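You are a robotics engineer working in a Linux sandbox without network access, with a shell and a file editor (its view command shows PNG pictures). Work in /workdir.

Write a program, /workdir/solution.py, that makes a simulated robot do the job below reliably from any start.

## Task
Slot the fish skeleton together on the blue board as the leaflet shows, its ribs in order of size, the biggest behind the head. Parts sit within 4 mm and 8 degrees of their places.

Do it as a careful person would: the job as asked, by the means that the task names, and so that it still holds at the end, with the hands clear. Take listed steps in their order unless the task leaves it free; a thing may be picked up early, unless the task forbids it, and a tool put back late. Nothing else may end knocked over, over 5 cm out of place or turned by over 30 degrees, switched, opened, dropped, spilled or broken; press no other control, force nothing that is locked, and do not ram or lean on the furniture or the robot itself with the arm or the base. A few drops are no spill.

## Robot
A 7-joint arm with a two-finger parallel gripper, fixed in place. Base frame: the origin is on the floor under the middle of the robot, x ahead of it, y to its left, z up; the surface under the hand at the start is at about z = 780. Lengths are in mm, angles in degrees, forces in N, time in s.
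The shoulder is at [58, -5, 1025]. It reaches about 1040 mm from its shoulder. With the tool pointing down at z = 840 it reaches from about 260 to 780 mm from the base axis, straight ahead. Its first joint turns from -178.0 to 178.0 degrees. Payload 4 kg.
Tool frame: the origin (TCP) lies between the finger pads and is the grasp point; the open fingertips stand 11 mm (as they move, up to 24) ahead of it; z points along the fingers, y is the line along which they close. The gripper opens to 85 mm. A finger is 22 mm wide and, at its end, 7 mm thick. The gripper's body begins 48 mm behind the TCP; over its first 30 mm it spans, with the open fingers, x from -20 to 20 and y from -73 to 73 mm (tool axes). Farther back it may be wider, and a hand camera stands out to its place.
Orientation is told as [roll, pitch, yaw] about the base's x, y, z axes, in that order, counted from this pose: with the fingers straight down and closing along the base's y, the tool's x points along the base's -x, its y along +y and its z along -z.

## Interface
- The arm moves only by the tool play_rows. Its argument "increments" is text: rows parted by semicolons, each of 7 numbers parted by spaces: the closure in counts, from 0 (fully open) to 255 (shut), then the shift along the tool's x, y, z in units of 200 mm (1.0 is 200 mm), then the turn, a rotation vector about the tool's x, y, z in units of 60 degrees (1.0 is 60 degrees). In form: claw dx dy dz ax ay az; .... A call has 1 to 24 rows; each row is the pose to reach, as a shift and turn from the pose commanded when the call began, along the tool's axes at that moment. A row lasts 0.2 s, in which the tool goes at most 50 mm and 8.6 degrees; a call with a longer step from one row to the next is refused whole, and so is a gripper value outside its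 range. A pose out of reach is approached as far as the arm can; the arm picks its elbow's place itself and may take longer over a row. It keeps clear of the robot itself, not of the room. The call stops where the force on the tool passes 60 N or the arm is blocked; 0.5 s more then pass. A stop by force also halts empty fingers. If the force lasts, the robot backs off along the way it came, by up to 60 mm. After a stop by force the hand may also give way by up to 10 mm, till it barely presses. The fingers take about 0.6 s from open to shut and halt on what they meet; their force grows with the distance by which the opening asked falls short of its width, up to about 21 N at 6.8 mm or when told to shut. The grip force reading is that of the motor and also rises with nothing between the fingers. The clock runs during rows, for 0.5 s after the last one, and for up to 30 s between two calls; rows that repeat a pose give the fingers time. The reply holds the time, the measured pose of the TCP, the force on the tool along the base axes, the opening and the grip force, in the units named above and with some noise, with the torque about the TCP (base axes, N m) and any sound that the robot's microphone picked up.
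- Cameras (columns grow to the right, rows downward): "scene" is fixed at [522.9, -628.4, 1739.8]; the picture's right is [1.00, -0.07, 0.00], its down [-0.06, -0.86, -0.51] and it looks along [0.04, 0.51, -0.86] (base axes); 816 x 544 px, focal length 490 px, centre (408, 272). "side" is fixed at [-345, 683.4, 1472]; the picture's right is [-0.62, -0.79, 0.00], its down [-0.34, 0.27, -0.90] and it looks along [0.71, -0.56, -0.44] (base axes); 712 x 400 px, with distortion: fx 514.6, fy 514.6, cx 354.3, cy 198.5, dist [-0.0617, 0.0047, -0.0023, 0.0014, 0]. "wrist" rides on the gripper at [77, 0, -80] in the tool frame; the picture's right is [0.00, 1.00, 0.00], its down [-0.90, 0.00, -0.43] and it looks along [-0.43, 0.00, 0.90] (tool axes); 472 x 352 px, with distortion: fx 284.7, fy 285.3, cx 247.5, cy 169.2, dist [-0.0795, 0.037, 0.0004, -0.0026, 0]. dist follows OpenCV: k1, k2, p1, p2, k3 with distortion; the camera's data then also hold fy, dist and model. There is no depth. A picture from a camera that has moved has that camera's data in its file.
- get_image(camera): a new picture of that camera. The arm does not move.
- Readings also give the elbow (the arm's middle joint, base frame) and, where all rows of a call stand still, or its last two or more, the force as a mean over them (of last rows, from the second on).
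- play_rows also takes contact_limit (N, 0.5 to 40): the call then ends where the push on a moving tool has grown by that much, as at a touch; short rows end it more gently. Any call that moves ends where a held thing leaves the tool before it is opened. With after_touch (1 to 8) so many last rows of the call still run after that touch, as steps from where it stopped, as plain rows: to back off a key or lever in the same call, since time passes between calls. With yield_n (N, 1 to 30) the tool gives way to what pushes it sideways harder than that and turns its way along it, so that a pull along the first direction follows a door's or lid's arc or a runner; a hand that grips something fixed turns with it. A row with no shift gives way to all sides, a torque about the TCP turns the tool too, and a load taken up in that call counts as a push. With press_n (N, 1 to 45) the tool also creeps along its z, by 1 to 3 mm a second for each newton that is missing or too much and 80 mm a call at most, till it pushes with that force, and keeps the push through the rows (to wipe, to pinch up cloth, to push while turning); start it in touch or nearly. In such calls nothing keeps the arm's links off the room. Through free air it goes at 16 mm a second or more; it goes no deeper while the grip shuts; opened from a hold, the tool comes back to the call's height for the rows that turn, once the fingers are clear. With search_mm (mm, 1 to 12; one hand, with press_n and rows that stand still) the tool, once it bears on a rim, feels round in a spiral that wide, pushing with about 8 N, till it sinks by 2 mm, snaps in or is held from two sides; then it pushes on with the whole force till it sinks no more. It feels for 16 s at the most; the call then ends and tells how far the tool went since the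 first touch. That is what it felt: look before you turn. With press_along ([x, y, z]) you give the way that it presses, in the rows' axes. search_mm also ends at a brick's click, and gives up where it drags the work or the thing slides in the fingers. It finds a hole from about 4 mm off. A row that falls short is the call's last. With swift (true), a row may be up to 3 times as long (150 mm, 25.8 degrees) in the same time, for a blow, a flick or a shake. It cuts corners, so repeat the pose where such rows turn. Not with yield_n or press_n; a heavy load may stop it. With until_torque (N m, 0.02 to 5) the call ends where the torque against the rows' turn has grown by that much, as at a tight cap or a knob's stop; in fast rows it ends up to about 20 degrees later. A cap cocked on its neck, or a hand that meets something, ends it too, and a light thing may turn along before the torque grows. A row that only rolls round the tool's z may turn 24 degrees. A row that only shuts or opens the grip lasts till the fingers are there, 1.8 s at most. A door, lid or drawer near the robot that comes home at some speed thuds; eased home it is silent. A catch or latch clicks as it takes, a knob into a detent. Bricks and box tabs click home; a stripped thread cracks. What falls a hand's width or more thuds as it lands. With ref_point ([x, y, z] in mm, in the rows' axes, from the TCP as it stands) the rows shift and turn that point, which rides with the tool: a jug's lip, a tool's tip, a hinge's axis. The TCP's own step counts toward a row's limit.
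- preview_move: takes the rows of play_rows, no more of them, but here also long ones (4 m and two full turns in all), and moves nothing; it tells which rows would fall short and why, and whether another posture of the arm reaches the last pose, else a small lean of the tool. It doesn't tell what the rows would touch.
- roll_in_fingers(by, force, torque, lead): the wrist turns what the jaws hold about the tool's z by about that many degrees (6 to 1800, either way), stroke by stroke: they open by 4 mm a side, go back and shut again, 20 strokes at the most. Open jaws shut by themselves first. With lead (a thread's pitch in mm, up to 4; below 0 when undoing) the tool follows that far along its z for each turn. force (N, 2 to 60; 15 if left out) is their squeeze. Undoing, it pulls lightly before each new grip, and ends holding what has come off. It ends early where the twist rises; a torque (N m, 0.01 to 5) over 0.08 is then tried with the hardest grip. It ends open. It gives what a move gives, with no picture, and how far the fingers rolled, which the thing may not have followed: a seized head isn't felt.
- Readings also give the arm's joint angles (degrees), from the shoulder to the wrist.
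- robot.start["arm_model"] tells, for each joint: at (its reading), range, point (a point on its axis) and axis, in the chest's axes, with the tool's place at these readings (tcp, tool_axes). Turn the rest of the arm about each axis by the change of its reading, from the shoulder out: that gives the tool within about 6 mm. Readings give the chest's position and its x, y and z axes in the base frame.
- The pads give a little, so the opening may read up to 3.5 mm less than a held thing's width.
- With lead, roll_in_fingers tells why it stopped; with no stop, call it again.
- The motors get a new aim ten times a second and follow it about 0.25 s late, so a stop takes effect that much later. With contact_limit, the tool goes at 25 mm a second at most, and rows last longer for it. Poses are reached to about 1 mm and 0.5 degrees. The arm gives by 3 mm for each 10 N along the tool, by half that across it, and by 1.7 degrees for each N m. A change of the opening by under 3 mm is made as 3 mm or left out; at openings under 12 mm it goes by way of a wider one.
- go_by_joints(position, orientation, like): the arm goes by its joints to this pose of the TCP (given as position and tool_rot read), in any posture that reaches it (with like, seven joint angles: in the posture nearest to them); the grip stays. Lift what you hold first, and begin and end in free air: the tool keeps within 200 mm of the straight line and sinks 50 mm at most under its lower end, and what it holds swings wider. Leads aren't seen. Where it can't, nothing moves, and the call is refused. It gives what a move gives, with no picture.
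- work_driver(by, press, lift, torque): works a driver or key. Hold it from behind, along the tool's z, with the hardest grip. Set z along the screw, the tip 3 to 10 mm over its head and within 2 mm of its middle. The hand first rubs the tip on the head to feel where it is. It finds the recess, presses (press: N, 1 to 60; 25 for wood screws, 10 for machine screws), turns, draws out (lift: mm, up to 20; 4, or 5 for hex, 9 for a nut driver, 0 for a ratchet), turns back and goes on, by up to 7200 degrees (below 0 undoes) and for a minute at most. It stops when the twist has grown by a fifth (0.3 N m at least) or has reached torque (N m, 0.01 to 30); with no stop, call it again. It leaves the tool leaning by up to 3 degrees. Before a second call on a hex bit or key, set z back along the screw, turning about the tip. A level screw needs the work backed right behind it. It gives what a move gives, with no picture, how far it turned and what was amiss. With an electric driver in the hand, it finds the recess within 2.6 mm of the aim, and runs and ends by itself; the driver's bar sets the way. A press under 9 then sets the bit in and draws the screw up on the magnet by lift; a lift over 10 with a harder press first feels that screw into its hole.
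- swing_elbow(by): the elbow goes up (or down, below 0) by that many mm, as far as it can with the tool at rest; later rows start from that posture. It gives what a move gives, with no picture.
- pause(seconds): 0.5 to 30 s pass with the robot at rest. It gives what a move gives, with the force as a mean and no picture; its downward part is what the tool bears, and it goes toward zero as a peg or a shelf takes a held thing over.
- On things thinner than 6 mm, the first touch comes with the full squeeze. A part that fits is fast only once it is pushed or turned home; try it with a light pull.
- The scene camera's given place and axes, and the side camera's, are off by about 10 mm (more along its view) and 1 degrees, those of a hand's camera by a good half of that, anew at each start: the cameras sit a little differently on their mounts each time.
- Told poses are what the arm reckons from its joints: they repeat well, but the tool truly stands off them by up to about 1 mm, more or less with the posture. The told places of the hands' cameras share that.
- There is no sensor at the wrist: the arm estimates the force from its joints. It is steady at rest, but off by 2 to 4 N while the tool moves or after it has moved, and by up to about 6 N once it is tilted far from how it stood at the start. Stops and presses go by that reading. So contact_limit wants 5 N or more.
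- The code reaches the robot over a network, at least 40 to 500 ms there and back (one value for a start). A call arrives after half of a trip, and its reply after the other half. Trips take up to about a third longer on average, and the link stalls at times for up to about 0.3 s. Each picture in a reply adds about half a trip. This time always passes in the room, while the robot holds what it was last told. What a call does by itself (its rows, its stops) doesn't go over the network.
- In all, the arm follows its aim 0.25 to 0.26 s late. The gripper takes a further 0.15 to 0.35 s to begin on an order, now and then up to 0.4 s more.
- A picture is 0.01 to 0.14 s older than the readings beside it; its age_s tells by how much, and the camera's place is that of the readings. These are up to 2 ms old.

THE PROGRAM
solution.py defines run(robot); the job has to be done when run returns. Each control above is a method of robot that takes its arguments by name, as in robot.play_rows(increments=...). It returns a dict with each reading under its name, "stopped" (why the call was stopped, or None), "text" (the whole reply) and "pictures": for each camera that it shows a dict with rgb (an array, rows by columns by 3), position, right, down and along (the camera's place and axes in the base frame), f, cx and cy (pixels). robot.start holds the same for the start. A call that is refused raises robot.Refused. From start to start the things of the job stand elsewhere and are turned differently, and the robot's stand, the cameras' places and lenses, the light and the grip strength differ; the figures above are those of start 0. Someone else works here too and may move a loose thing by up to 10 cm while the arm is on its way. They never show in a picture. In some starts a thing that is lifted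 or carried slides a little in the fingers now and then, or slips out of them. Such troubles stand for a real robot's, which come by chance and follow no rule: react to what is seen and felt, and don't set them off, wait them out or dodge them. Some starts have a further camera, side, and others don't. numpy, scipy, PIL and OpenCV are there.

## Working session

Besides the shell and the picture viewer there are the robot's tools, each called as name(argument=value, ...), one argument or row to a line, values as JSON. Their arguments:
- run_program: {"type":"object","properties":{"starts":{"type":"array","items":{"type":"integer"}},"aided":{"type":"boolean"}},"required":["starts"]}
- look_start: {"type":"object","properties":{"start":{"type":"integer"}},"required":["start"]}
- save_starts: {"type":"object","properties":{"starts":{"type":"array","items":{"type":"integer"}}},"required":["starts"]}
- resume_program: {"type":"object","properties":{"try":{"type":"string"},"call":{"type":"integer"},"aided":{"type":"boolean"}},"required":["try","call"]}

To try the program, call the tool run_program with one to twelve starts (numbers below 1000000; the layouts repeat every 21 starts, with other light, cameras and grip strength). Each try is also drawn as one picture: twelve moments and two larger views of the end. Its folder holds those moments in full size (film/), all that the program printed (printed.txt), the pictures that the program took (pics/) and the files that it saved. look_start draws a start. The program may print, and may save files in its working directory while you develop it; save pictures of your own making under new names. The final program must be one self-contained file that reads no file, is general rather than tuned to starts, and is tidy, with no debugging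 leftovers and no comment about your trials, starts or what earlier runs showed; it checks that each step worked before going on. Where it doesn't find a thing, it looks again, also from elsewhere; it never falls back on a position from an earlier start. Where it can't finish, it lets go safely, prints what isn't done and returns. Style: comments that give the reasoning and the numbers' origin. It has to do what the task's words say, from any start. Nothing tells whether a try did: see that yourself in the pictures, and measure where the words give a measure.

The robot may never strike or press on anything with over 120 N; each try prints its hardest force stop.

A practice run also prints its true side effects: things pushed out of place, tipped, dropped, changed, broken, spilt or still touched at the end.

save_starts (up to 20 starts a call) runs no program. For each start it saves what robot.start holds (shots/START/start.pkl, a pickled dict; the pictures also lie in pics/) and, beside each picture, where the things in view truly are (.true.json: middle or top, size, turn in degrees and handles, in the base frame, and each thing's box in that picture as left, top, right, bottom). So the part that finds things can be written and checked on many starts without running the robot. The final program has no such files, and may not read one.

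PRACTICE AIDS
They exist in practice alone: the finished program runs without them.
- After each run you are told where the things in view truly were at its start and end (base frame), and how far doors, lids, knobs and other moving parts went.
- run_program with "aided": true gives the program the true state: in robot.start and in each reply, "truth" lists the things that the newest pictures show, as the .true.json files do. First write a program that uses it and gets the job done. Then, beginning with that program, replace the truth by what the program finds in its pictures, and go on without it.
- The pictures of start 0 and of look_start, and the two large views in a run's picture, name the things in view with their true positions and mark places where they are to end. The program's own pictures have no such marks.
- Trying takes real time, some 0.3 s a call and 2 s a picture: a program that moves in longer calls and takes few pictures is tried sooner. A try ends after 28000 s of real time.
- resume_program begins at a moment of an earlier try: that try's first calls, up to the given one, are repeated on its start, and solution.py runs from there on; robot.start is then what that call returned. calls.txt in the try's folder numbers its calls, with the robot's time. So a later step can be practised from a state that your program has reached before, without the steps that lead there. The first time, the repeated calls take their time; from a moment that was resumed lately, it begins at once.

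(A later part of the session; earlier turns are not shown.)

```bash
cd /workdir; cat src/60_job.py
```

```text
# ---------------------------------------------------------------- the job

class Job:
    def __init__(self, robot):
        self.robot, self.arm = robot, Arm(robot)
        self.scene = Scene(robot, self.arm)
        self.grip = None        # by which the held part was taken
        self.bias = None        # by how much the camera misplaces it, in the tool's axes
        self.mishap = None      # where the last step failed, until things there have been looked at
        self.random = np.random.default_rng(0)

    def follow_held(self, view):
        """Measures how a part lies in the fingers; held by its edges, it shows its face to the camera.

        From so close the camera is off by some mm. The first picture after the grip tells by how much.
        """
        arm, part = self.arm, self.scene.held
        view.hand.pop()
        place = arm.tool @ pose((0, 0, 0) if self.bias is None else self.bias) @ part.seat
        if abs(place[:3, 1] @ (view.camera[:3, 3] - place[:3, 3])) > 50:
            place, quality = self.scene.refine(part, place, [view], 14, (4, 8, 4, 6, 3, 3))
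            if quality >= GOOD_FIT:
                seen, gripped = inverse(arm.tool) @ place, apply(inverse(part.seat), (0, 0, TIP - 6))
                if self.bias is None:
                    self.bias = apply(seen, gripped) - apply(part.seat, gripped)
                note("in hand", self.bias, apply(seen, gripped) - apply(part.seat, gripped) - self.bias, turn_of(seen @ inverse(part.seat)), quality)
                part.seat = pose(-self.bias) @ seen
        view.hand.append((part.plate, place))

    def glance(self, base, doubt):
        """Looks from where the hand is; tells whether the base seems to be where it was."""
        view = self.scene.snap()
        if self.scene.held is not None and not self.grip.by_faces:
            self.follow_held(view)
        # A hand that leans far doesn't have the base in sight.
        return view.camera[2, 2] > -0.55 or self.scene.follow(base, view, doubt)

    def come_over(self, base, tool, opening=None):
        """Travels to above a pose, which is given on the base, and makes sure of the base from there."""
        scene, old = self.scene, base.place
        scene.go(base.place @ tool, opening, stay_up=True)
        if base is not scene.table and not self.glance(base, 10):
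            scene.find_again(base)
            if length((inverse(old) @ base.place)[:3, 3]) > 10 or abs(wrap(yaw_of(old) - yaw_of(base.place))) > 3:
                raise Moved
            scene.go(base.place @ tool, opening, stay_up=True)
        goal = base.place @ tool
        self.arm.move(self.arm.within_reach(not_below(goal, self.arm.aim[2, 3])))
        if not self.arm.feel(self.arm.within_reach(goal), 8, 8):
            raise Trouble("the hand met something on its way down")

    def pick(self, part, planner, grip, across, opening):
        arm, scene, base = self.arm, self.scene, part.base
        on_base = part.seat @ turned_about(grip.pivot if across else UP, (across, 0, 0)) @ grip.tool
        self.come_over(base, on_base @ pose((0, 0, -BACK)), opening)
        tool = base.place @ on_base
        if not grip.on_bed:
            reached = arm.feel(tool, 8, 8)
        else:
            # The part is too thin to trust its height to a picture: feel for what it lies on.
            normal = part.place[:3, 1] * np.sign(part.place[2, 1])
            forward = (tip_at(grip.width) - tip_at(opening)) * tool[:3, 2]
            reached = arm.feel(pose(forward + 4 * normal) @ tool, 5, 8)
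            touched = reached and not arm.feel(pose(forward - 4 * normal) @ tool, 1, 6)
            bed = (arm.tool[:3, 3] - tool[:3, 3] - forward) @ normal + 0.6 if touched else -2
            note("bed", reached, touched, bed)
            if reached:
                tool = pose(bed * normal) @ tool
                arm.move(tool)
        if not reached:
            raise Trouble("the fingers met something beside the %s" % part.name)
        arm.grip(0)
        note("gripped", arm.width, grip.width, arm.reply["wrist_force"])
        # The pads give by up to 3.5 mm, and a part that is taken aslant holds them apart.
        if not arm.holding or abs(arm.width - grip.width) > 4.5:
            arm.grip(opening)
            raise Trouble("the fingers didn't get the %s" % part.name)
        if grip.by_faces:
            # The pads square and centre the part; within its own plane it stays as it stood.
            error = inverse(tool) @ arm.tool
            held = grip.tool @ pose(error[:3, 3] * [1, 0, 1], turn_of(error) * [0, 1, 0])
        else:
            held = inverse(part.place) @ arm.tool
            held = held @ pose((0, (inverse(held) @ grip.tool)[1, 3], 0))
        out = raised(pose(planner.swung(grip, across, tool)[:3, 3] - tool[:3, 3]) @ arm.aim, SLOT_DEPTH)
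        part.put(None, inverse(held))
        scene.held, self.grip, self.bias = part, grip, None
        if not grip.by_faces:
            self.follow_held(scene.snap())
        arm.move(arm.within_reach(out), arm.within_reach(raised(out, 12)), step=6)

    def insert(self, part, base, seat, depth):
        """Lowers the held part into a seat, which it enters `depth` mm above."""
        arm, scene, by_faces = self.arm, self.scene, self.grip.by_faces

        def goal(height, aside=0.0):
            return raised(base.place @ seat @ pose((0, aside, 0)) @ inverse(part.seat), height)

        def short():
            """How far the part would be over its seat if it hadn't slid in the fingers."""
            return arm.tool[2, 3] - goal(0)[2, 3]

        def sink(aside=0.0):
            arm.feel(goal(depth - 6, aside), 2.5 if by_faces else 1.2, 6)
            note("entered", aside, short(), arm.reply["wrist_force"], bool(arm.reply["stopped"]))
            if short() < depth - 3:
                arm.feel(goal(-2, aside), 4 if by_faces else 2, 8)
                note("pushed", short(), arm.reply["wrist_force"], bool(arm.reply["stopped"]))

        def press(force, **options):
            arm.play([arm.aim] * (3 if options else 6), press_n=force, press_along=(-arm.aim[2, :3]).tolist(), **options)
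            note("searched" if options else "pressed", short(), arm.reply["wrist_force"])

        self.come_over(base, inverse(base.place) @ goal(depth + 18))
        self.glance(base, 4)
        arm.move(goal(depth + 15))
        sink()
        # Up to 8 mm short, it is home and has slid in the fingers. Beyond, it may as well be on the rim.
        if depth == SLOT_DEPTH and short() > 8:
            # A touch beside the slot tells where its foot is.
            over = short() + SLOT_DEPTH + 3
            arm.move(goal(over), goal(over, 8), step=8)
            if arm.feel(goal(depth - 6, 8), 2.5 if by_faces else 1.2, 6):
                raise Trouble("the %s's foot isn't where it should be" % part.name)
            note("gauged", short() - depth)
            part.seat = inverse(arm.tool) @ raised(arm.tool @ part.seat, depth - short())
            # The slot leaves 0.3 mm a side, less than the arm is good for, so it is tried to and fro.
            for aside in (0, 0.7, -0.7, 1.4, -1.4, 0.3, -0.3, 2.1, -2.1, 2.8, -2.8, 3.5, -3.5)[:7 if by_faces else None]:
                arm.move(raised(arm.aim, 3), goal(depth + 3, aside), step=8)
                sink(aside)
                if short() < depth - 3:
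                    break
        for _ in range(2):
            if (by_faces and short() > 8) or (part.plate is SPINE and short() > 3):
                before = short()
                press(7, search_mm=4)
                if short() > before - 2:
                    break
        if by_faces and short() > 1:
            press(10)
        # A rib or the backbone can't fall once it is this far down, and a look will tell the rest.
        if short() > (8 if depth == SLOT_DEPTH else 16):
            arm.move(arm.within_reach(raised(arm.aim, depth + 10)), step=10)
            raise Trouble("the %s didn't go home" % part.name)
        self.let_go(base, seat)
        scene.inspect(base, [part])

    def let_go(self, base, seat):
        self.arm.grip(Planner.release(self.grip))
        self.scene.held.put(base, seat)
        self.scene.held = None
        self.arm.move(self.arm.within_reach(self.arm.aim @ pose((0, 0, -BACK))), step=12)

    def lay_down(self, part, planner):
        """Puts the held part on free table."""
        tool = planner.free_spot(self.grip, inverse(part.seat))
        note("lay down", tool[:3, 3], tool[:3, 2])
        self.come_over(self.scene.table, raised(tool, 25))
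        self.arm.feel(raised(tool, -15), 2, 6)
        self.let_go(None, self.arm.tool @ part.seat)

    def drag(self, part, tool, shift):
        """Slides the part along under the shut fingertips."""
        arm = self.arm
        self.come_over(self.scene.table, tool @ pose((0, 0, -BACK)), 0)
        arm.feel(raised(tool, 6), 5, 6)
        arm.feel(raised(tool, -10), 1.5, 6)
        note("on it", arm.tool[:3, 3] - tool[:3, 3], arm.reply["wrist_force"])
        start = arm.aim  #dev
        count = int(length(shift) / 4) + 1
        for first in range(0, count, 24):
            left = shift * (1 - first / count)
            rows = [pose(left * k / (count - first)) @ arm.aim for k in range(1, min(count - first, 24) + 1)]
            arm.play(rows, press_n=6, press_along=(-arm.aim[2, :3]).tolist())
        note("dragged", arm.tool[:3, 3] - start[:3, 3], arm.reply["wrist_force"])
        part.put(None, pose(shift) @ part.place)
        arm.move(raised(arm.aim, 5), raised(arm.aim, 5) @ pose((0, 0, -BACK)), step=12)
        self.scene.review(part.middle)

    def advance(self, part, due, again, failures):
        """One move that brings the part nearer to its seat; tells whether there was any."""
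        scene = self.scene
        planner = Planner(scene, part, due, self.random if again else None)
        if scene.held is None:
            if part.base is scene.strip:
                scene.find_again(scene.strip)
            plan = planner.pick()
            if plan is None:
                plan = planner.drag() if part.base is scene.table else None
                if plan is not None:
                    self.drag(part, *plan)
                return plan is not None
            self.pick(part, planner, *plan)
        target = planner.target(self.grip, inverse(part.seat))
        if target is None or failures % 3 == 2:
            self.lay_down(part, planner)
        else:
            self.insert(part, *target[1:])
        return True

    def place(self, part):
        """Works on a part until it is in its seat; tells whether it is."""
        scene, failures = self.scene, 0
        note("PART", part.name)
        for step in range(14):
            try:
                self.recover()
                if part in scene.lost:
                    scene.seek()
                if scene.is_placed(part) or part in scene.lost:
                    break
                if not self.advance(scene.held or part, scene.held in (None, part), step > 0, failures):
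                    # Other fallen parts may be in the way.
                    others = sorted((p for p in scene.table.parts if p is not part), key=lambda p: length(p.middle - part.middle))
                    if not any(self.advance(other, False, step > 0, failures) for other in others):
                        break
            except Moved:
                pass
            except Trouble as trouble:
                note("TROUBLE", trouble)
                self.mishap = self.arm.tool[:3, 3]
                if isinstance(trouble, Slipped):
                    fallen = self.arm.tool @ scene.held.seat
                    scene.held.put(None, raised(fallen, BASE_Z - apply(fallen, scene.held.plate.middle)[2]))
                    scene.held, self.arm.holding = None, False
                else:
                    failures += 1
        return scene.is_placed(part)

    def recover(self):
        """Backs off after a step that failed and, with the hand empty, looks at all around again."""
        arm, scene = self.arm, self.scene
        if self.mishap is None:
            return
        try:
            if scene.held is None:
                arm.move(arm.aim @ pose((0, 0, -BACK)), step=12)
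            scene.rise()
        except Slipped:
            raise
        except Trouble:
            arm.take_posture()
        if scene.held is None:
            arm.grip(FULLY_OPEN)
            scene.review(self.mishap)
        self.mishap = None

    def explore(self):
        """Finds everything; starts afresh where that fails, as when a thing is moved meanwhile."""
        for attempts_left in (2, 1, 0):
            try:
                self.scene = Scene(self.robot, self.arm)
                self.arm.take_posture()
                return self.scene.explore()
            except Trouble as trouble:
                note("TROUBLE", trouble)
                if not attempts_left:
                    raise

    def assemble(self):
        """Places the parts in the leaflet's order, then looks them over and sees to what is amiss."""
        scene = self.scene
        for _ in range(3):
            for part in scene.parts:
                # All that follows a prop or the backbone needs it.
                if not self.place(part) and part.plate in (PROP, SPINE):
                    break
            self.recover()
            placed = list(filter(scene.is_placed, scene.parts))
            scene.inspect(scene.board, placed)
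            if all(map(scene.is_placed, scene.parts)):
                break

    def withdraw(self):
        """Lays down what may still be held and takes the open hand clear."""
        arm, scene = self.arm, self.scene
        if scene.held is not None:
            try:
                self.lay_down(scene.held, Planner(scene, scene.held, False))
            except Trouble as trouble:
                print("Setting the %s down right here: %s." % (scene.held.name, trouble))
                arm.holding = False
                arm.feel(raised(arm.aim, TABLE_Z - arm.aim[2, 3]), 4, 6)
                self.let_go(None, arm.tool @ scene.held.seat)
        scene.rise(80)
        arm.grip(FULLY_OPEN)

    def run(self):
        try:
            self.explore()
            self.assemble()
        except Trouble as trouble:
            print("Stopped: %s." % trouble)
        try:
            self.withdraw()
        except Trouble as trouble:
            print("The hand isn't clear: %s." % trouble)
        missing = [part.name for part in self.scene.parts if not self.scene.is_placed(part)]
        note("NOT DONE", missing)
        print("Not in place: %s." % ", ".join(missing) if missing else "The skeleton is complete.")


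def note(*items):
    pass


def run(robot):
    Job(robot).run()
```

```bash
cd /workdir; cat src/00_head.py src/10_shape.py src/20_kit.py src/30_view.py
```

```text
"""Slots the plywood fish skeleton together on its blue board."""
from functools import lru_cache
from itertools import islice, product

import cv2
import numpy as np
from scipy.ndimage import gaussian_filter1d, label, map_coordinates
from scipy.optimize import least_squares, linear_sum_assignment
from scipy.spatial import cKDTree
from scipy.spatial.transform import Rotation


# ---------------------------------------------------------------- poses (4 x 4, mm, degrees)

UP = np.array([0.0, 0.0, 1.0])


def pose(shift=(0, 0, 0), turn=(0, 0, 0)):
    """A pose from a shift and a rotation vector."""
    m = np.eye(4)
    m[:3, :3] = cv2.Rodrigues(np.radians(np.asarray(turn, float)))[0]
    m[:3, 3] = shift
    return m


def flat(x=0.0, y=0.0, z=0.0, yaw=0.0):
    """A pose that is turned about the vertical only."""
    return pose((x, y, z), (0, 0, yaw))


def raised(m, height):
    return flat(z=height) @ m


def not_below(m, height):
    return raised(m, max(height - m[2, 3], 0))


def inverse(m):
    return np.linalg.inv(m)


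def apply(m, points):
    return np.asarray(points, float) @ m[:3, :3].T + m[:3, 3]


def turn_of(m):
    return Rotation.from_matrix(m[:3, :3]).as_rotvec(degrees=True)


def yaw_of(m):
    return np.degrees(np.arctan2(m[1, 0], m[0, 0]))


def wrap(angle):
    return (angle + 180.0) % 360.0 - 180.0


def length(v):
    return np.linalg.norm(v, axis=-1)


def angle_between(a, b):
    return np.degrees(np.arctan2(length(np.cross(a, b)), np.dot(a, b)))


def turned_about(point, turn):
    return pose(point, turn) @ pose(-np.asarray(point, float))


# ---------------------------------------------------------------- shapes

BLUE, YELLOW, ORANGE, WOOD, GREEN, TABLE, OTHER = range(7)


class Plate:
    """A flat thing: an outline and its slots in the x-y plane, `thick` along z.

    `frame` carries that plane into the thing's own frame, in which z is up.
    """

    def __init__(self, rings, thick, face, rim, frame):
        self.thick, self.face, self.rim, self.frame = thick, face, rim, frame
        turned = []
        for k, ring in enumerate(rings):
            ring = np.array(ring, float)
            # The material lies to the left of every edge.
            anticlockwise = cv2.contourArea(ring.astype(np.float32), True) > 0
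            turned.append(ring if anticlockwise == (k == 0) else ring[::-1])
        self.outline = turned[0]
        self.a = np.vstack(turned)
        self.b = np.vstack([np.roll(ring, -1, 0) for ring in turned])
        step = self.b - self.a
        self.out = np.c_[step[:, 1], -step[:, 0]] / length(step)[:, None]
        self.low = np.r_[self.outline.min(0), -thick / 2]
        self.high = np.r_[self.outline.max(0), thick / 2]
        self.edges = self._edges([len(ring) for ring in turned])
        self.middle = apply(frame, (self.low + self.high) / 2)
        # Points 4 mm apart on the outline of both faces, in the thing's own frame.
        ring = np.vstack([np.linspace(a, b, int(length(b - a) / 4) + 1, endpoint=False)
                          for a, b in zip(self.outline, np.roll(self.outline, -1, 0))])
        self.border = apply(frame, np.vstack([np.c_[ring, np.full(len(ring), side * thick / 2)]
                                              for side in (1, -1)]))

    def _edges(self, sizes):
        """Rows of (start, end, normal of one face, normal of the other) for every edge."""
        rows, first, half = [], 0, self.thick / 2
        for k, size in enumerate(sizes):
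            for i in range(first, first + size):
                a, b, out = self.a[i], self.b[i], np.r_[self.out[i], 0]
                before = np.r_[self.out[first + (i - first - 1) % size], 0]
                for side in (1, -1) if k == 0 else (1,):    # slots are blind
                    rows.append([[*a, side * half], [*b, side * half], [0, 0, side], out])
                if k == 0:
                    rows.append([[*a, -half], [*a, half], before, out])
            first += size
        return np.array(rows, float)

    def inside(self, points):
        """Whether points of the plane lie within the outline (even-odd rule)."""
        a, b = self.outline, np.roll(self.outline, -1, 0)
        x, y = points[:, :1], points[:, 1:2]
        rise = np.where(b[:, 1] == a[:, 1], 1e-9, b[:, 1] - a[:, 1])
        crossed = ((a[:, 1] > y) != (b[:, 1] > y)) & (
            x < a[:, 0] + (y - a[:, 1]) * (b[:, 0] - a[:, 0]) / rise)
        return crossed.sum(1) % 2 == 1

    def beside(self, points):
        """How far points of the plane lie outside the outline; below 0 within it."""
        a, step = self.outline, np.roll(self.outline, -1, 0) - self.outline
        off = points[:, None, :2] - a
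        along = np.clip((off * step).sum(2) / (step ** 2).sum(1), 0, 1)
        return length(off - along[..., None] * step).min(1) * np.where(self.inside(points), -1, 1)

    def distance(self, points):
        """How far points (in the plate's axes) are from it."""
        return np.hypot(np.maximum(self.beside(points), 0), np.maximum(np.abs(points[:, 2]) - self.thick / 2, 0))

    def grid(self, spacing, margin=0.0):
        """Points of the middle plane, in the thing's own frame, and how far outside each lies."""
        half = ((self.high - self.low)[:2] / 2 + margin) // spacing
        points = np.mgrid[-half[0]:half[0] + 1, -half[1]:half[1] + 1, :1].reshape(3, -1).T * spacing
        points += (self.low + self.high) / 2
        return apply(self.frame, points), self.distance(points)

    def hit(self, eye, rays):
        """How far along each ray (in the plate's axes) it is met, and whether on a face."""
        rays = np.where(np.abs(rays) < 1e-9, 1e-9, rays)
        t0, t1 = (self.low - eye) / rays, (self.high - eye) / rays
        enter, leave = np.minimum(t0, t1).max(1), np.maximum(t0, t1).min(1)
        depth, on_face = np.full(len(rays), np.inf), np.zeros(len(rays), bool)
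        near = np.flatnonzero((enter <= leave) & (leave > 0))
        if len(near):
            d = rays[near]
            t = np.minimum(t0[near, 2], t1[near, 2])
            face = np.where(self.inside(eye[:2] + t[:, None] * d[:, :2]) & (t > 0), t, np.inf)
            n = len(self.outline)
            a, step, out = self.a[:n], self.b[:n] - self.a[:n], self.out[:n]
            facing = d[:, :2] @ out.T
            t = ((a - eye[:2]) * out).sum(1) / np.minimum(facing, -1e-9)
            along = (((eye[:2] - a) * step).sum(1) + t * (d[:, :2] @ step.T)) / (step ** 2).sum(1)
            met = ((facing < 0) & (t > 0) & (along >= 0) & (along <= 1)
                   & (np.abs(eye[2] + t * d[:, 2:]) <= self.thick / 2))
            rim = np.where(met, t, np.inf).min(1)
            depth[near], on_face[near] = np.minimum(face, rim), face < rim
        return depth, on_face


def box(x, y, size_x, size_y):
    return [(x + i * size_x / 2, y + j * size_y / 2) for i, j in ((-1, -1), (1, -1), (1, 1), (-1, 1))]


def mirrored(half):
    """A symmetric outline from its right half, given from the bottom up."""
    return half + [(-x, y) for x, y in half[::-1] if x > 0]


def cast(bodies, eye, rays):
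    """Depth, index of the body and colour that each ray meets first; bodies are (plate, pose)."""
    depth = np.full(len(rays), np.inf)
    which, colour = np.full(len(rays), -1), np.full(len(rays), TABLE)
    for k, (plate, place) in enumerate(bodies):
        back = inverse(place @ plate.frame)
        t, on_face = plate.hit(apply(back, eye), rays @ back[:3, :3].T)
        nearer = t < depth
        depth[nearer], which[nearer] = t[nearer], k
        colour[nearer] = np.where(on_face[nearer], plate.face, plate.rim)
    return depth, which, colour


# ---------------------------------------------------------------- the kit
# All sizes were measured on the parts in close-up pictures. A base's frame lies in the middle
# of its top, x along it; a part's frame lies in the middle of its foot, x across its face.

PLY = 6.0           # thickness of every part
SLOT = 6.6          # width of every slot
BASE_HEIGHT = 18.0  # of the board, the blocks and the strip
SLOT_DEPTH = 13.0   # of the slots in them
TABLE_Z = 780.0     # from the robot's description
BASE_Z = TABLE_Z + BASE_HEIGHT


def base_plate(size, slots, colour):
    return Plate([box(0, 0, *size)] + slots, BASE_HEIGHT, colour, colour, flat(z=-BASE_HEIGHT / 2))


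def part_plate(outline, colour):
    return Plate([outline], PLY, colour, WOOD, pose(turn=(90, 0, 0)))


def rib_plate(height, width):
    """An oval (a superellipse of power 2.4) with two flat feet, slotted up to its middle."""
    angles = np.radians(np.arange(-75, 76, 15))
    side = zip(width / 2 * np.cos(angles) ** (2 / 2.4),
               height / 2 * (1 + np.sign(angles) * np.abs(np.sin(angles)) ** (2 / 2.4)))
    side = [(x, z) for x, z in side if x > 12 or z > height / 2]
    slot = [(SLOT / 2, height / 2), (SLOT / 2, 4), (SLOT / 2 + 2.5, 0), (10.8, 0)]
    return part_plate(mirrored(slot + side + [(0, height)]), ORANGE)


PROP = part_plate(mirrored([(18.5, 0), (20, 1.5), (20, 21), (13, 52), (14.3, 84), (11.5, 89),
                            (5.8, 89), (3.3, 85), (3.3, 68)]), WOOD)
WEED = part_plate(mirrored([(10.5, 0), (12, 1.5), (12, 18), (22, 34), (24, 56), (6, 33),
                            (8, 55), (0, 72)]), GREEN)
RIBS = [rib_plate(140 - 9 * k, 58 - 3 * k) for k in range(9)]
BOARD_SLOTS = np.array([(-158, 0, 0), (158, 0, 0), (-75, 52, 0), (75, -52, 0)], float)
BOARD = base_plate((370, 136), [box(x, y, SLOT, 41) for x, y, _ in BOARD_SLOTS[:2]]
                   + [box(x, y, 25, SLOT) for x, y, _ in BOARD_SLOTS[2:]], BLUE)
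FORK_Z = 68.0                               # the bottom of a prop's fork over its foot
NOTCH_Z = 27.0                              # the top of a notch over the backbone's foot
NOTCH_X = 158.0                             # the backbone's notches and the board's end slots
RIB_X = -106.0 + 27.0 * np.arange(9)        # the backbone's slots, from the head back
SPINE_Z = 52.0                              # the backbone's middle line over its foot
BAR = 14.0                                  # half the height of its bar


def spine_plate():
    half = SLOT / 2
    top = [(x + dx, z) for x in RIB_X[::-1] for dx, z in (
        (half + 1.5, 14), (half, 11.5), (half, 0), (-half, 0), (-half, 11.5), (-half - 1.5, 14))]
    head = [(-118, 14), (-120, 30), (-128, 54), (-150, 50), (-174, 38.5), (-190, 24.5),
            (-202.5, 5), (-184.5, -3), (-201.5, -12.5), (-190, -28), (-176, -39), (-163, -45.2),
            (-NOTCH_X - half, -42.5), (-NOTCH_X - half, -25), (-NOTCH_X + half, -25),
            (-NOTCH_X + half, -47.5), (-153.2, -50), (-140, -52), (-127.5, -52), (-120, -31),
            (-118, -14)]
    tail = [(124, -14), (153.2, -34.8), (NOTCH_X - half, -32.5), (NOTCH_X - half, -25),
            (NOTCH_X + half, -25), (NOTCH_X + half, -37.5), (162.8, -40), (182, -52), (194.6, -52),
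            (176.5, 0), (194.6, 52), (182, 52), (124, 14)]
    return part_plate([(x, z + SPINE_Z) for x, z in top + head + tail], YELLOW)


SPINE = spine_plate()
STRIP = base_plate((410, 50), [box(0, 0, 390, SLOT)], WOOD)


def block_plate(count):
    ribs = [box(38 * (k - (count - 1) / 2), -32, SLOT, 47.6) for k in range(count)]
    return base_plate((200, 170), ribs + [box(-45, 50, SLOT, 41), box(40, 50, 25, SLOT)], WOOD)

# ---------------------------------------------------------------- pictures

def colours_of(rgb):
    """Each pixel's colour class and its tint: log ratios that shade and exposure leave alone."""
    light = np.log(cv2.GaussianBlur(rgb.astype(np.float32), (0, 0), 0.7) + 6)
    tint = np.dstack([light[..., 0] - light[..., 1], light[..., 1] - light[..., 2]])
    # The grey table fills most of every picture and gives the white balance.
    grey = (length(tint) < 0.22) & (light[..., 1] > np.log(70))
    level = np.log(140)
    if grey.mean() > 0.02:
        tint, level = tint - np.median(tint[grey], 0), np.median(light[..., 1][grey])
    hue, strength = np.degrees(np.arctan2(tint[..., 1], tint[..., 0])), length(tint)
    # Measured tints: blue (-0.33, -0.43), yellow (0.26, 0.95), orange (0.68, 0.85),
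    # wood (0.34, 0.32), green (-0.45, 0.65). The limits lie halfway between them.
    return np.select(
        [light.max(2) < level - 1.3, strength < 0.22, (hue > -160) & (hue < -95),
         (hue > 100) & (hue < 145), (hue > 66) & (hue <= 100) & (strength > 0.55),
         (hue > 25) & (hue <= 66) & (tint[..., 0] > 0.52), (hue > 15) & (hue <= 80)],
        [OTHER, TABLE, BLUE, GREEN, YELLOW, ORANGE, WOOD], OTHER), tint


class View:
    """A picture with its camera. `told` is the camera's pose as the robot reports it."""

    def __init__(self, picture, mount=None):
        self.rgb = picture["rgb"]
        self.size = np.array(self.rgb.shape[1::-1])
        self.focal = np.array([picture["f"], picture.get("fy", picture["f"])])
        self.centre = np.array([picture["cx"], picture["cy"]])
        self.dist = np.array(picture.get("dist", np.zeros(5)), float)
        self.told = np.eye(4)
        axes = np.column_stack([picture[k] for k in ("right", "down", "along")])
        self.told[:3, :3] = Rotation.from_matrix(axes).as_matrix()
        self.told[:3, 3] = picture["position"]
        self.camera = self.told if mount is None else self.told @ mount
        self.hand = []      # the fingers, which hide things
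        self.colours, self.tint = colours_of(self.rgb)

    def project(self, points, camera=None):
        p = apply(inverse(self.camera if camera is None else camera), points)
        z = np.maximum(p[..., 2], 1e-3)
        # Far outside the picture the lens model folds back, so points are held short of that.
        x, y = np.clip(p[..., 0] / z, -2, 2), np.clip(p[..., 1] / z, -2, 2)
        k1, k2, p1, p2, k3 = self.dist
        r2 = x * x + y * y
        gain = 1 + r2 * (k1 + r2 * (k2 + r2 * k3))
        bent = [x * gain + 2 * p1 * x * y + p2 * (r2 + 2 * x * x),
                y * gain + p1 * (r2 + 2 * y * y) + 2 * p2 * x * y]
        return np.stack(bent, -1) * self.focal + self.centre

    def rays(self, pixels):
        """Directions, in the base frame, in which pixels look."""
        unit = (np.asarray(pixels, float) - self.centre) / self.focal
        xy = cv2.undistortPoints(unit[:, None], np.eye(3), self.dist)[:, 0] if len(unit) else unit
        return np.c_[xy, np.ones(len(xy))] @ self.camera[:3, :3].T

    def within(self, pixels, margin=0):
        return ((pixels >= margin) & (pixels <= self.size - 1 - margin)).all(-1)

    def colours_at(self, points):
        """The colour seen at points of the base frame; OTHER where they can't be seen."""
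        eye, pixels = self.camera[:3, 3], self.project(points)
        seen = self.within(pixels)
        seen[seen] = np.isinf(cast(self.hand, eye, points[seen] - eye)[0])
        column, row = np.round(np.where(seen[:, None], pixels, 0)).astype(int).T
        return np.where(seen, self.colours[row, column], OTHER)

    def pixels_around(self, points, step=1):
        """A grid of pixels over the box in which the points appear."""
        pixels = self.project(points)
        low = np.clip(pixels.min(0), 0, self.size).astype(int)
        high = np.clip(pixels.max(0) + 1, 0, self.size).astype(int)
        return np.mgrid[low[0]:high[0]:step, low[1]:high[1]:step].reshape(2, -1).T


class Edges:
    """Points on the edges of some bodies that views can see, with the picture across each."""

    STEP = 0.25     # px between samples across an edge

    def __init__(self, views, bodies, others=(), reach=3.0):
        self.views, self.reach = views, reach
        self.offsets = np.arange(-reach - 1, reach + 1.01, self.STEP)
        self.points, pixels, normals = zip(*(self._in_sight(view, bodies, others) for view in views))
        self.slope = np.vstack([self._slopes(*each) for each in zip(views, pixels, normals)])
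        self.view_of = np.repeat(np.arange(len(views)), [len(p) for p in pixels])
        self.pixels, self.normals = np.vstack(pixels), np.vstack(normals)

    @staticmethod
    def _in_sight(view, bodies, others):
        eye = view.camera[:3, 3]
        points, ways = [np.zeros((0, 3))], [np.zeros((0, 3))]
        for plate, place in bodies:
            m = place @ plate.frame
            a, b = apply(m, plate.edges[:, 0]), apply(m, plate.edges[:, 1])
            faces = plate.edges[:, 2:] @ m[:3, :3].T
            facing = (np.einsum("nfi,ni->nf", faces, eye - a) > 0).sum(1)
            # A shallow bend between two visible faces leaves no line in the picture.
            shown = (facing == 1) | ((facing == 2) & ((faces[:, 0] * faces[:, 1]).sum(1) < 0.6))
            a, b = a[shown], b[shown]
            span = np.minimum(length(view.project(a) - view.project(b)), 2 * view.size[0])
            for p, q, count in zip(a, b, np.round(span / 3).astype(int)):
                points.append(p + (np.arange(count)[:, None] + 0.5) / max(count, 1) * (q - p))
                ways.append(np.tile((q - p) / length(q - p), (count, 1)))
        points, ways = np.vstack(points), np.vstack(ways)
        pixels = view.project(points)
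        keep = np.flatnonzero(view.within(pixels, 3) & (points[:, 2] > TABLE_Z + 1))
        distance = length(points[keep] - eye)
        depth = cast([*bodies, *others, *view.hand], eye, (points[keep] - eye) / distance[:, None])[0]
        keep = keep[depth > distance - 0.5]
        points, pixels = points[keep], pixels[keep]
        along = view.project(points + 0.1 * ways[keep]) - pixels
        normals = along[:, ::-1] * [1, -1] / np.maximum(length(along), 1e-9)[:, None]
        # Two edges under 3 px apart blur into one that lies where neither does.
        keep = np.ones(len(points), bool)
        i, j = cKDTree(pixels).query_pairs(3.5, output_type="ndarray").T
        for p, q in ((i, j), (j, i)):
            apart = np.abs(((pixels[q] - pixels[p]) * normals[p]).sum(1))
            keep[p[(apart > 0.7) & (apart < 3.0)]] = False
        return points[keep], pixels[keep], normals[keep]

    def _slopes(self, view, pixels, normals):
        """How fast the colour changes across each edge, from -reach to reach."""
        at = (pixels[:, None, None] + self.offsets[:, None, None] * normals[:, None, None]
              + np.arange(-1.5, 2)[:, None] * (normals[:, ::-1] * [1, -1])[:, None, None])
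        image = view.rgb.astype(np.float32)
        colour = np.stack([map_coordinates(image[..., c], [at[..., 1], at[..., 0]], order=1,
                                           mode="nearest").mean(2) for c in range(3)], -1)
        return length(gaussian_filter1d(colour, 0.6 / self.STEP, axis=1, order=1)) / self.STEP

    def peaks(self):
        """How far off each point the strongest edge within reach lies, and its weight."""
        s = self.slope
        is_peak = (s[:, 1:-1] >= s[:, :-2]) & (s[:, 1:-1] > s[:, 2:])
        away = np.abs(self.offsets[1:-1]) / self.reach
        merit = np.where(is_peak & (away <= 1), s[:, 1:-1] / (1 + away ** 2), 0)
        rows, k = np.arange(len(s)), merit.argmax(1) + 1
        before, top, after = s[rows, k - 1], s[rows, k], s[rows, k + 1]
        shift = 0.5 * (after - before) / np.maximum(2 * top - before - after, 1e-9)
        # Grain and wood figure stay under 4 levels a pixel; edges from 15 on are fully trusted.
        weight = np.clip((top - 4) / 11, 0, 1) * (merit.max(1, initial=0) > 0)
        return self.offsets[k] + np.clip(shift, -1, 1) * self.STEP, weight

    def moved(self, motion, cameras=None):
        """How far the points go across their edges when the bodies move or the cameras do."""
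        pixels = np.vstack([view.project(apply(motion, points), cameras and cameras[k])
                            for k, (view, points) in enumerate(zip(self.views, self.points))])
        return ((pixels - self.pixels) * self.normals).sum(1)


def fit(views, bodies, others, centre, axes, doubt, reach):
    """The motion of the bodies that lays their edges on the pictures', and how well it does.

    `axes` picks the free ones of x, y, z and the three turns in the frame `centre`; `doubt` is
    how far off each may be (mm, degrees), `reach` how far to search (px) along the first three.
    How well is the share of the visible edge points that have an edge of the picture close by.
    It is counted for each axis over the points that tell about it, and the worst counts: a
    board's long sides fit however far it has slid along them.
    """
    doubt = np.asarray(doubt, float)

    def motion(values):
        six = np.zeros(6)
        six[list(axes[:len(values)])] = values
        return centre @ pose(six[:3], six[3:]) @ inverse(centre)

    def edges_at(values, px):
        return Edges(views, [(p, motion(values) @ m) for p, m in bodies], others, px)

    values = np.zeros(len(axes))
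    for window in ([reach] if reach > 2 else []) + [2.0, 1.5, 1.2]:
        edges = edges_at(values, window)
        if len(edges.pixels) < 8:
            return np.eye(4), 0.0
        if window > 2:
            values[:3] = _best_on_grid(edges, motion, doubt[:3])
            continue
        found, weight = edges.peaks()
        undo = inverse(motion(values))
        # Neighbouring points err together, so each counts as good to 0.7 px only.
        values = least_squares(
            lambda v: np.r_[(edges.moved(motion(v) @ undo) - found) * np.sqrt(weight), 0.7 * v / doubt],
            values, loss="soft_l1", f_scale=0.3, max_nfev=12).x
    at = edges.moved(motion(values) @ undo)
    # Several views disagree by the errors of their told poses as well.
    fits = (np.abs(at - found) < (0.7 if len(views) == 1 else 1.0)) & (weight > 0)
    telling = np.array([edges.moved(motion(values + 0.1 * e) @ undo) - at for e in np.eye(len(axes))]) ** 2
    return motion(values), float(np.min(telling @ fits / (telling.sum(1) + 1e-9)))


def _best_on_grid(edges, motion, doubt):
    """Tries all motions within the doubt at once, so that no edge is taken for its neighbour."""
    pick = slice(None, None, len(edges.pixels) // 400 + 1)
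    rate = np.array([edges.moved(motion(0.1 * e)) for e in np.eye(len(doubt))])[:, pick] * 10
    merit = gaussian_filter1d(np.minimum(edges.slope[pick], 18), 0.5 / Edges.STEP, axis=1)
    merit[:, [0, -1]] = 0
    ticks = []
    for limit, px in zip(doubt, np.percentile(np.abs(rate), 80, axis=1)):
        count = int(min(limit * px, edges.reach) / 1.1)
        ticks.append(np.arange(-count, count + 1) * 1.1 / max(px, 1e-6))
    grid = np.stack(np.meshgrid(*ticks), -1).reshape(-1, len(doubt))
    rows, score = np.arange(len(merit)), []
    for chunk in np.array_split(grid, len(grid) // 2000 + 1):
        at = np.round((chunk @ rate - edges.offsets[0]) / Edges.STEP).astype(int)
        score.append(merit[rows, np.clip(at, 0, merit.shape[1] - 1)].mean(1))
    return grid[np.argmax(np.concatenate(score) * (1 - 0.03 * length(grid / doubt)))]
```

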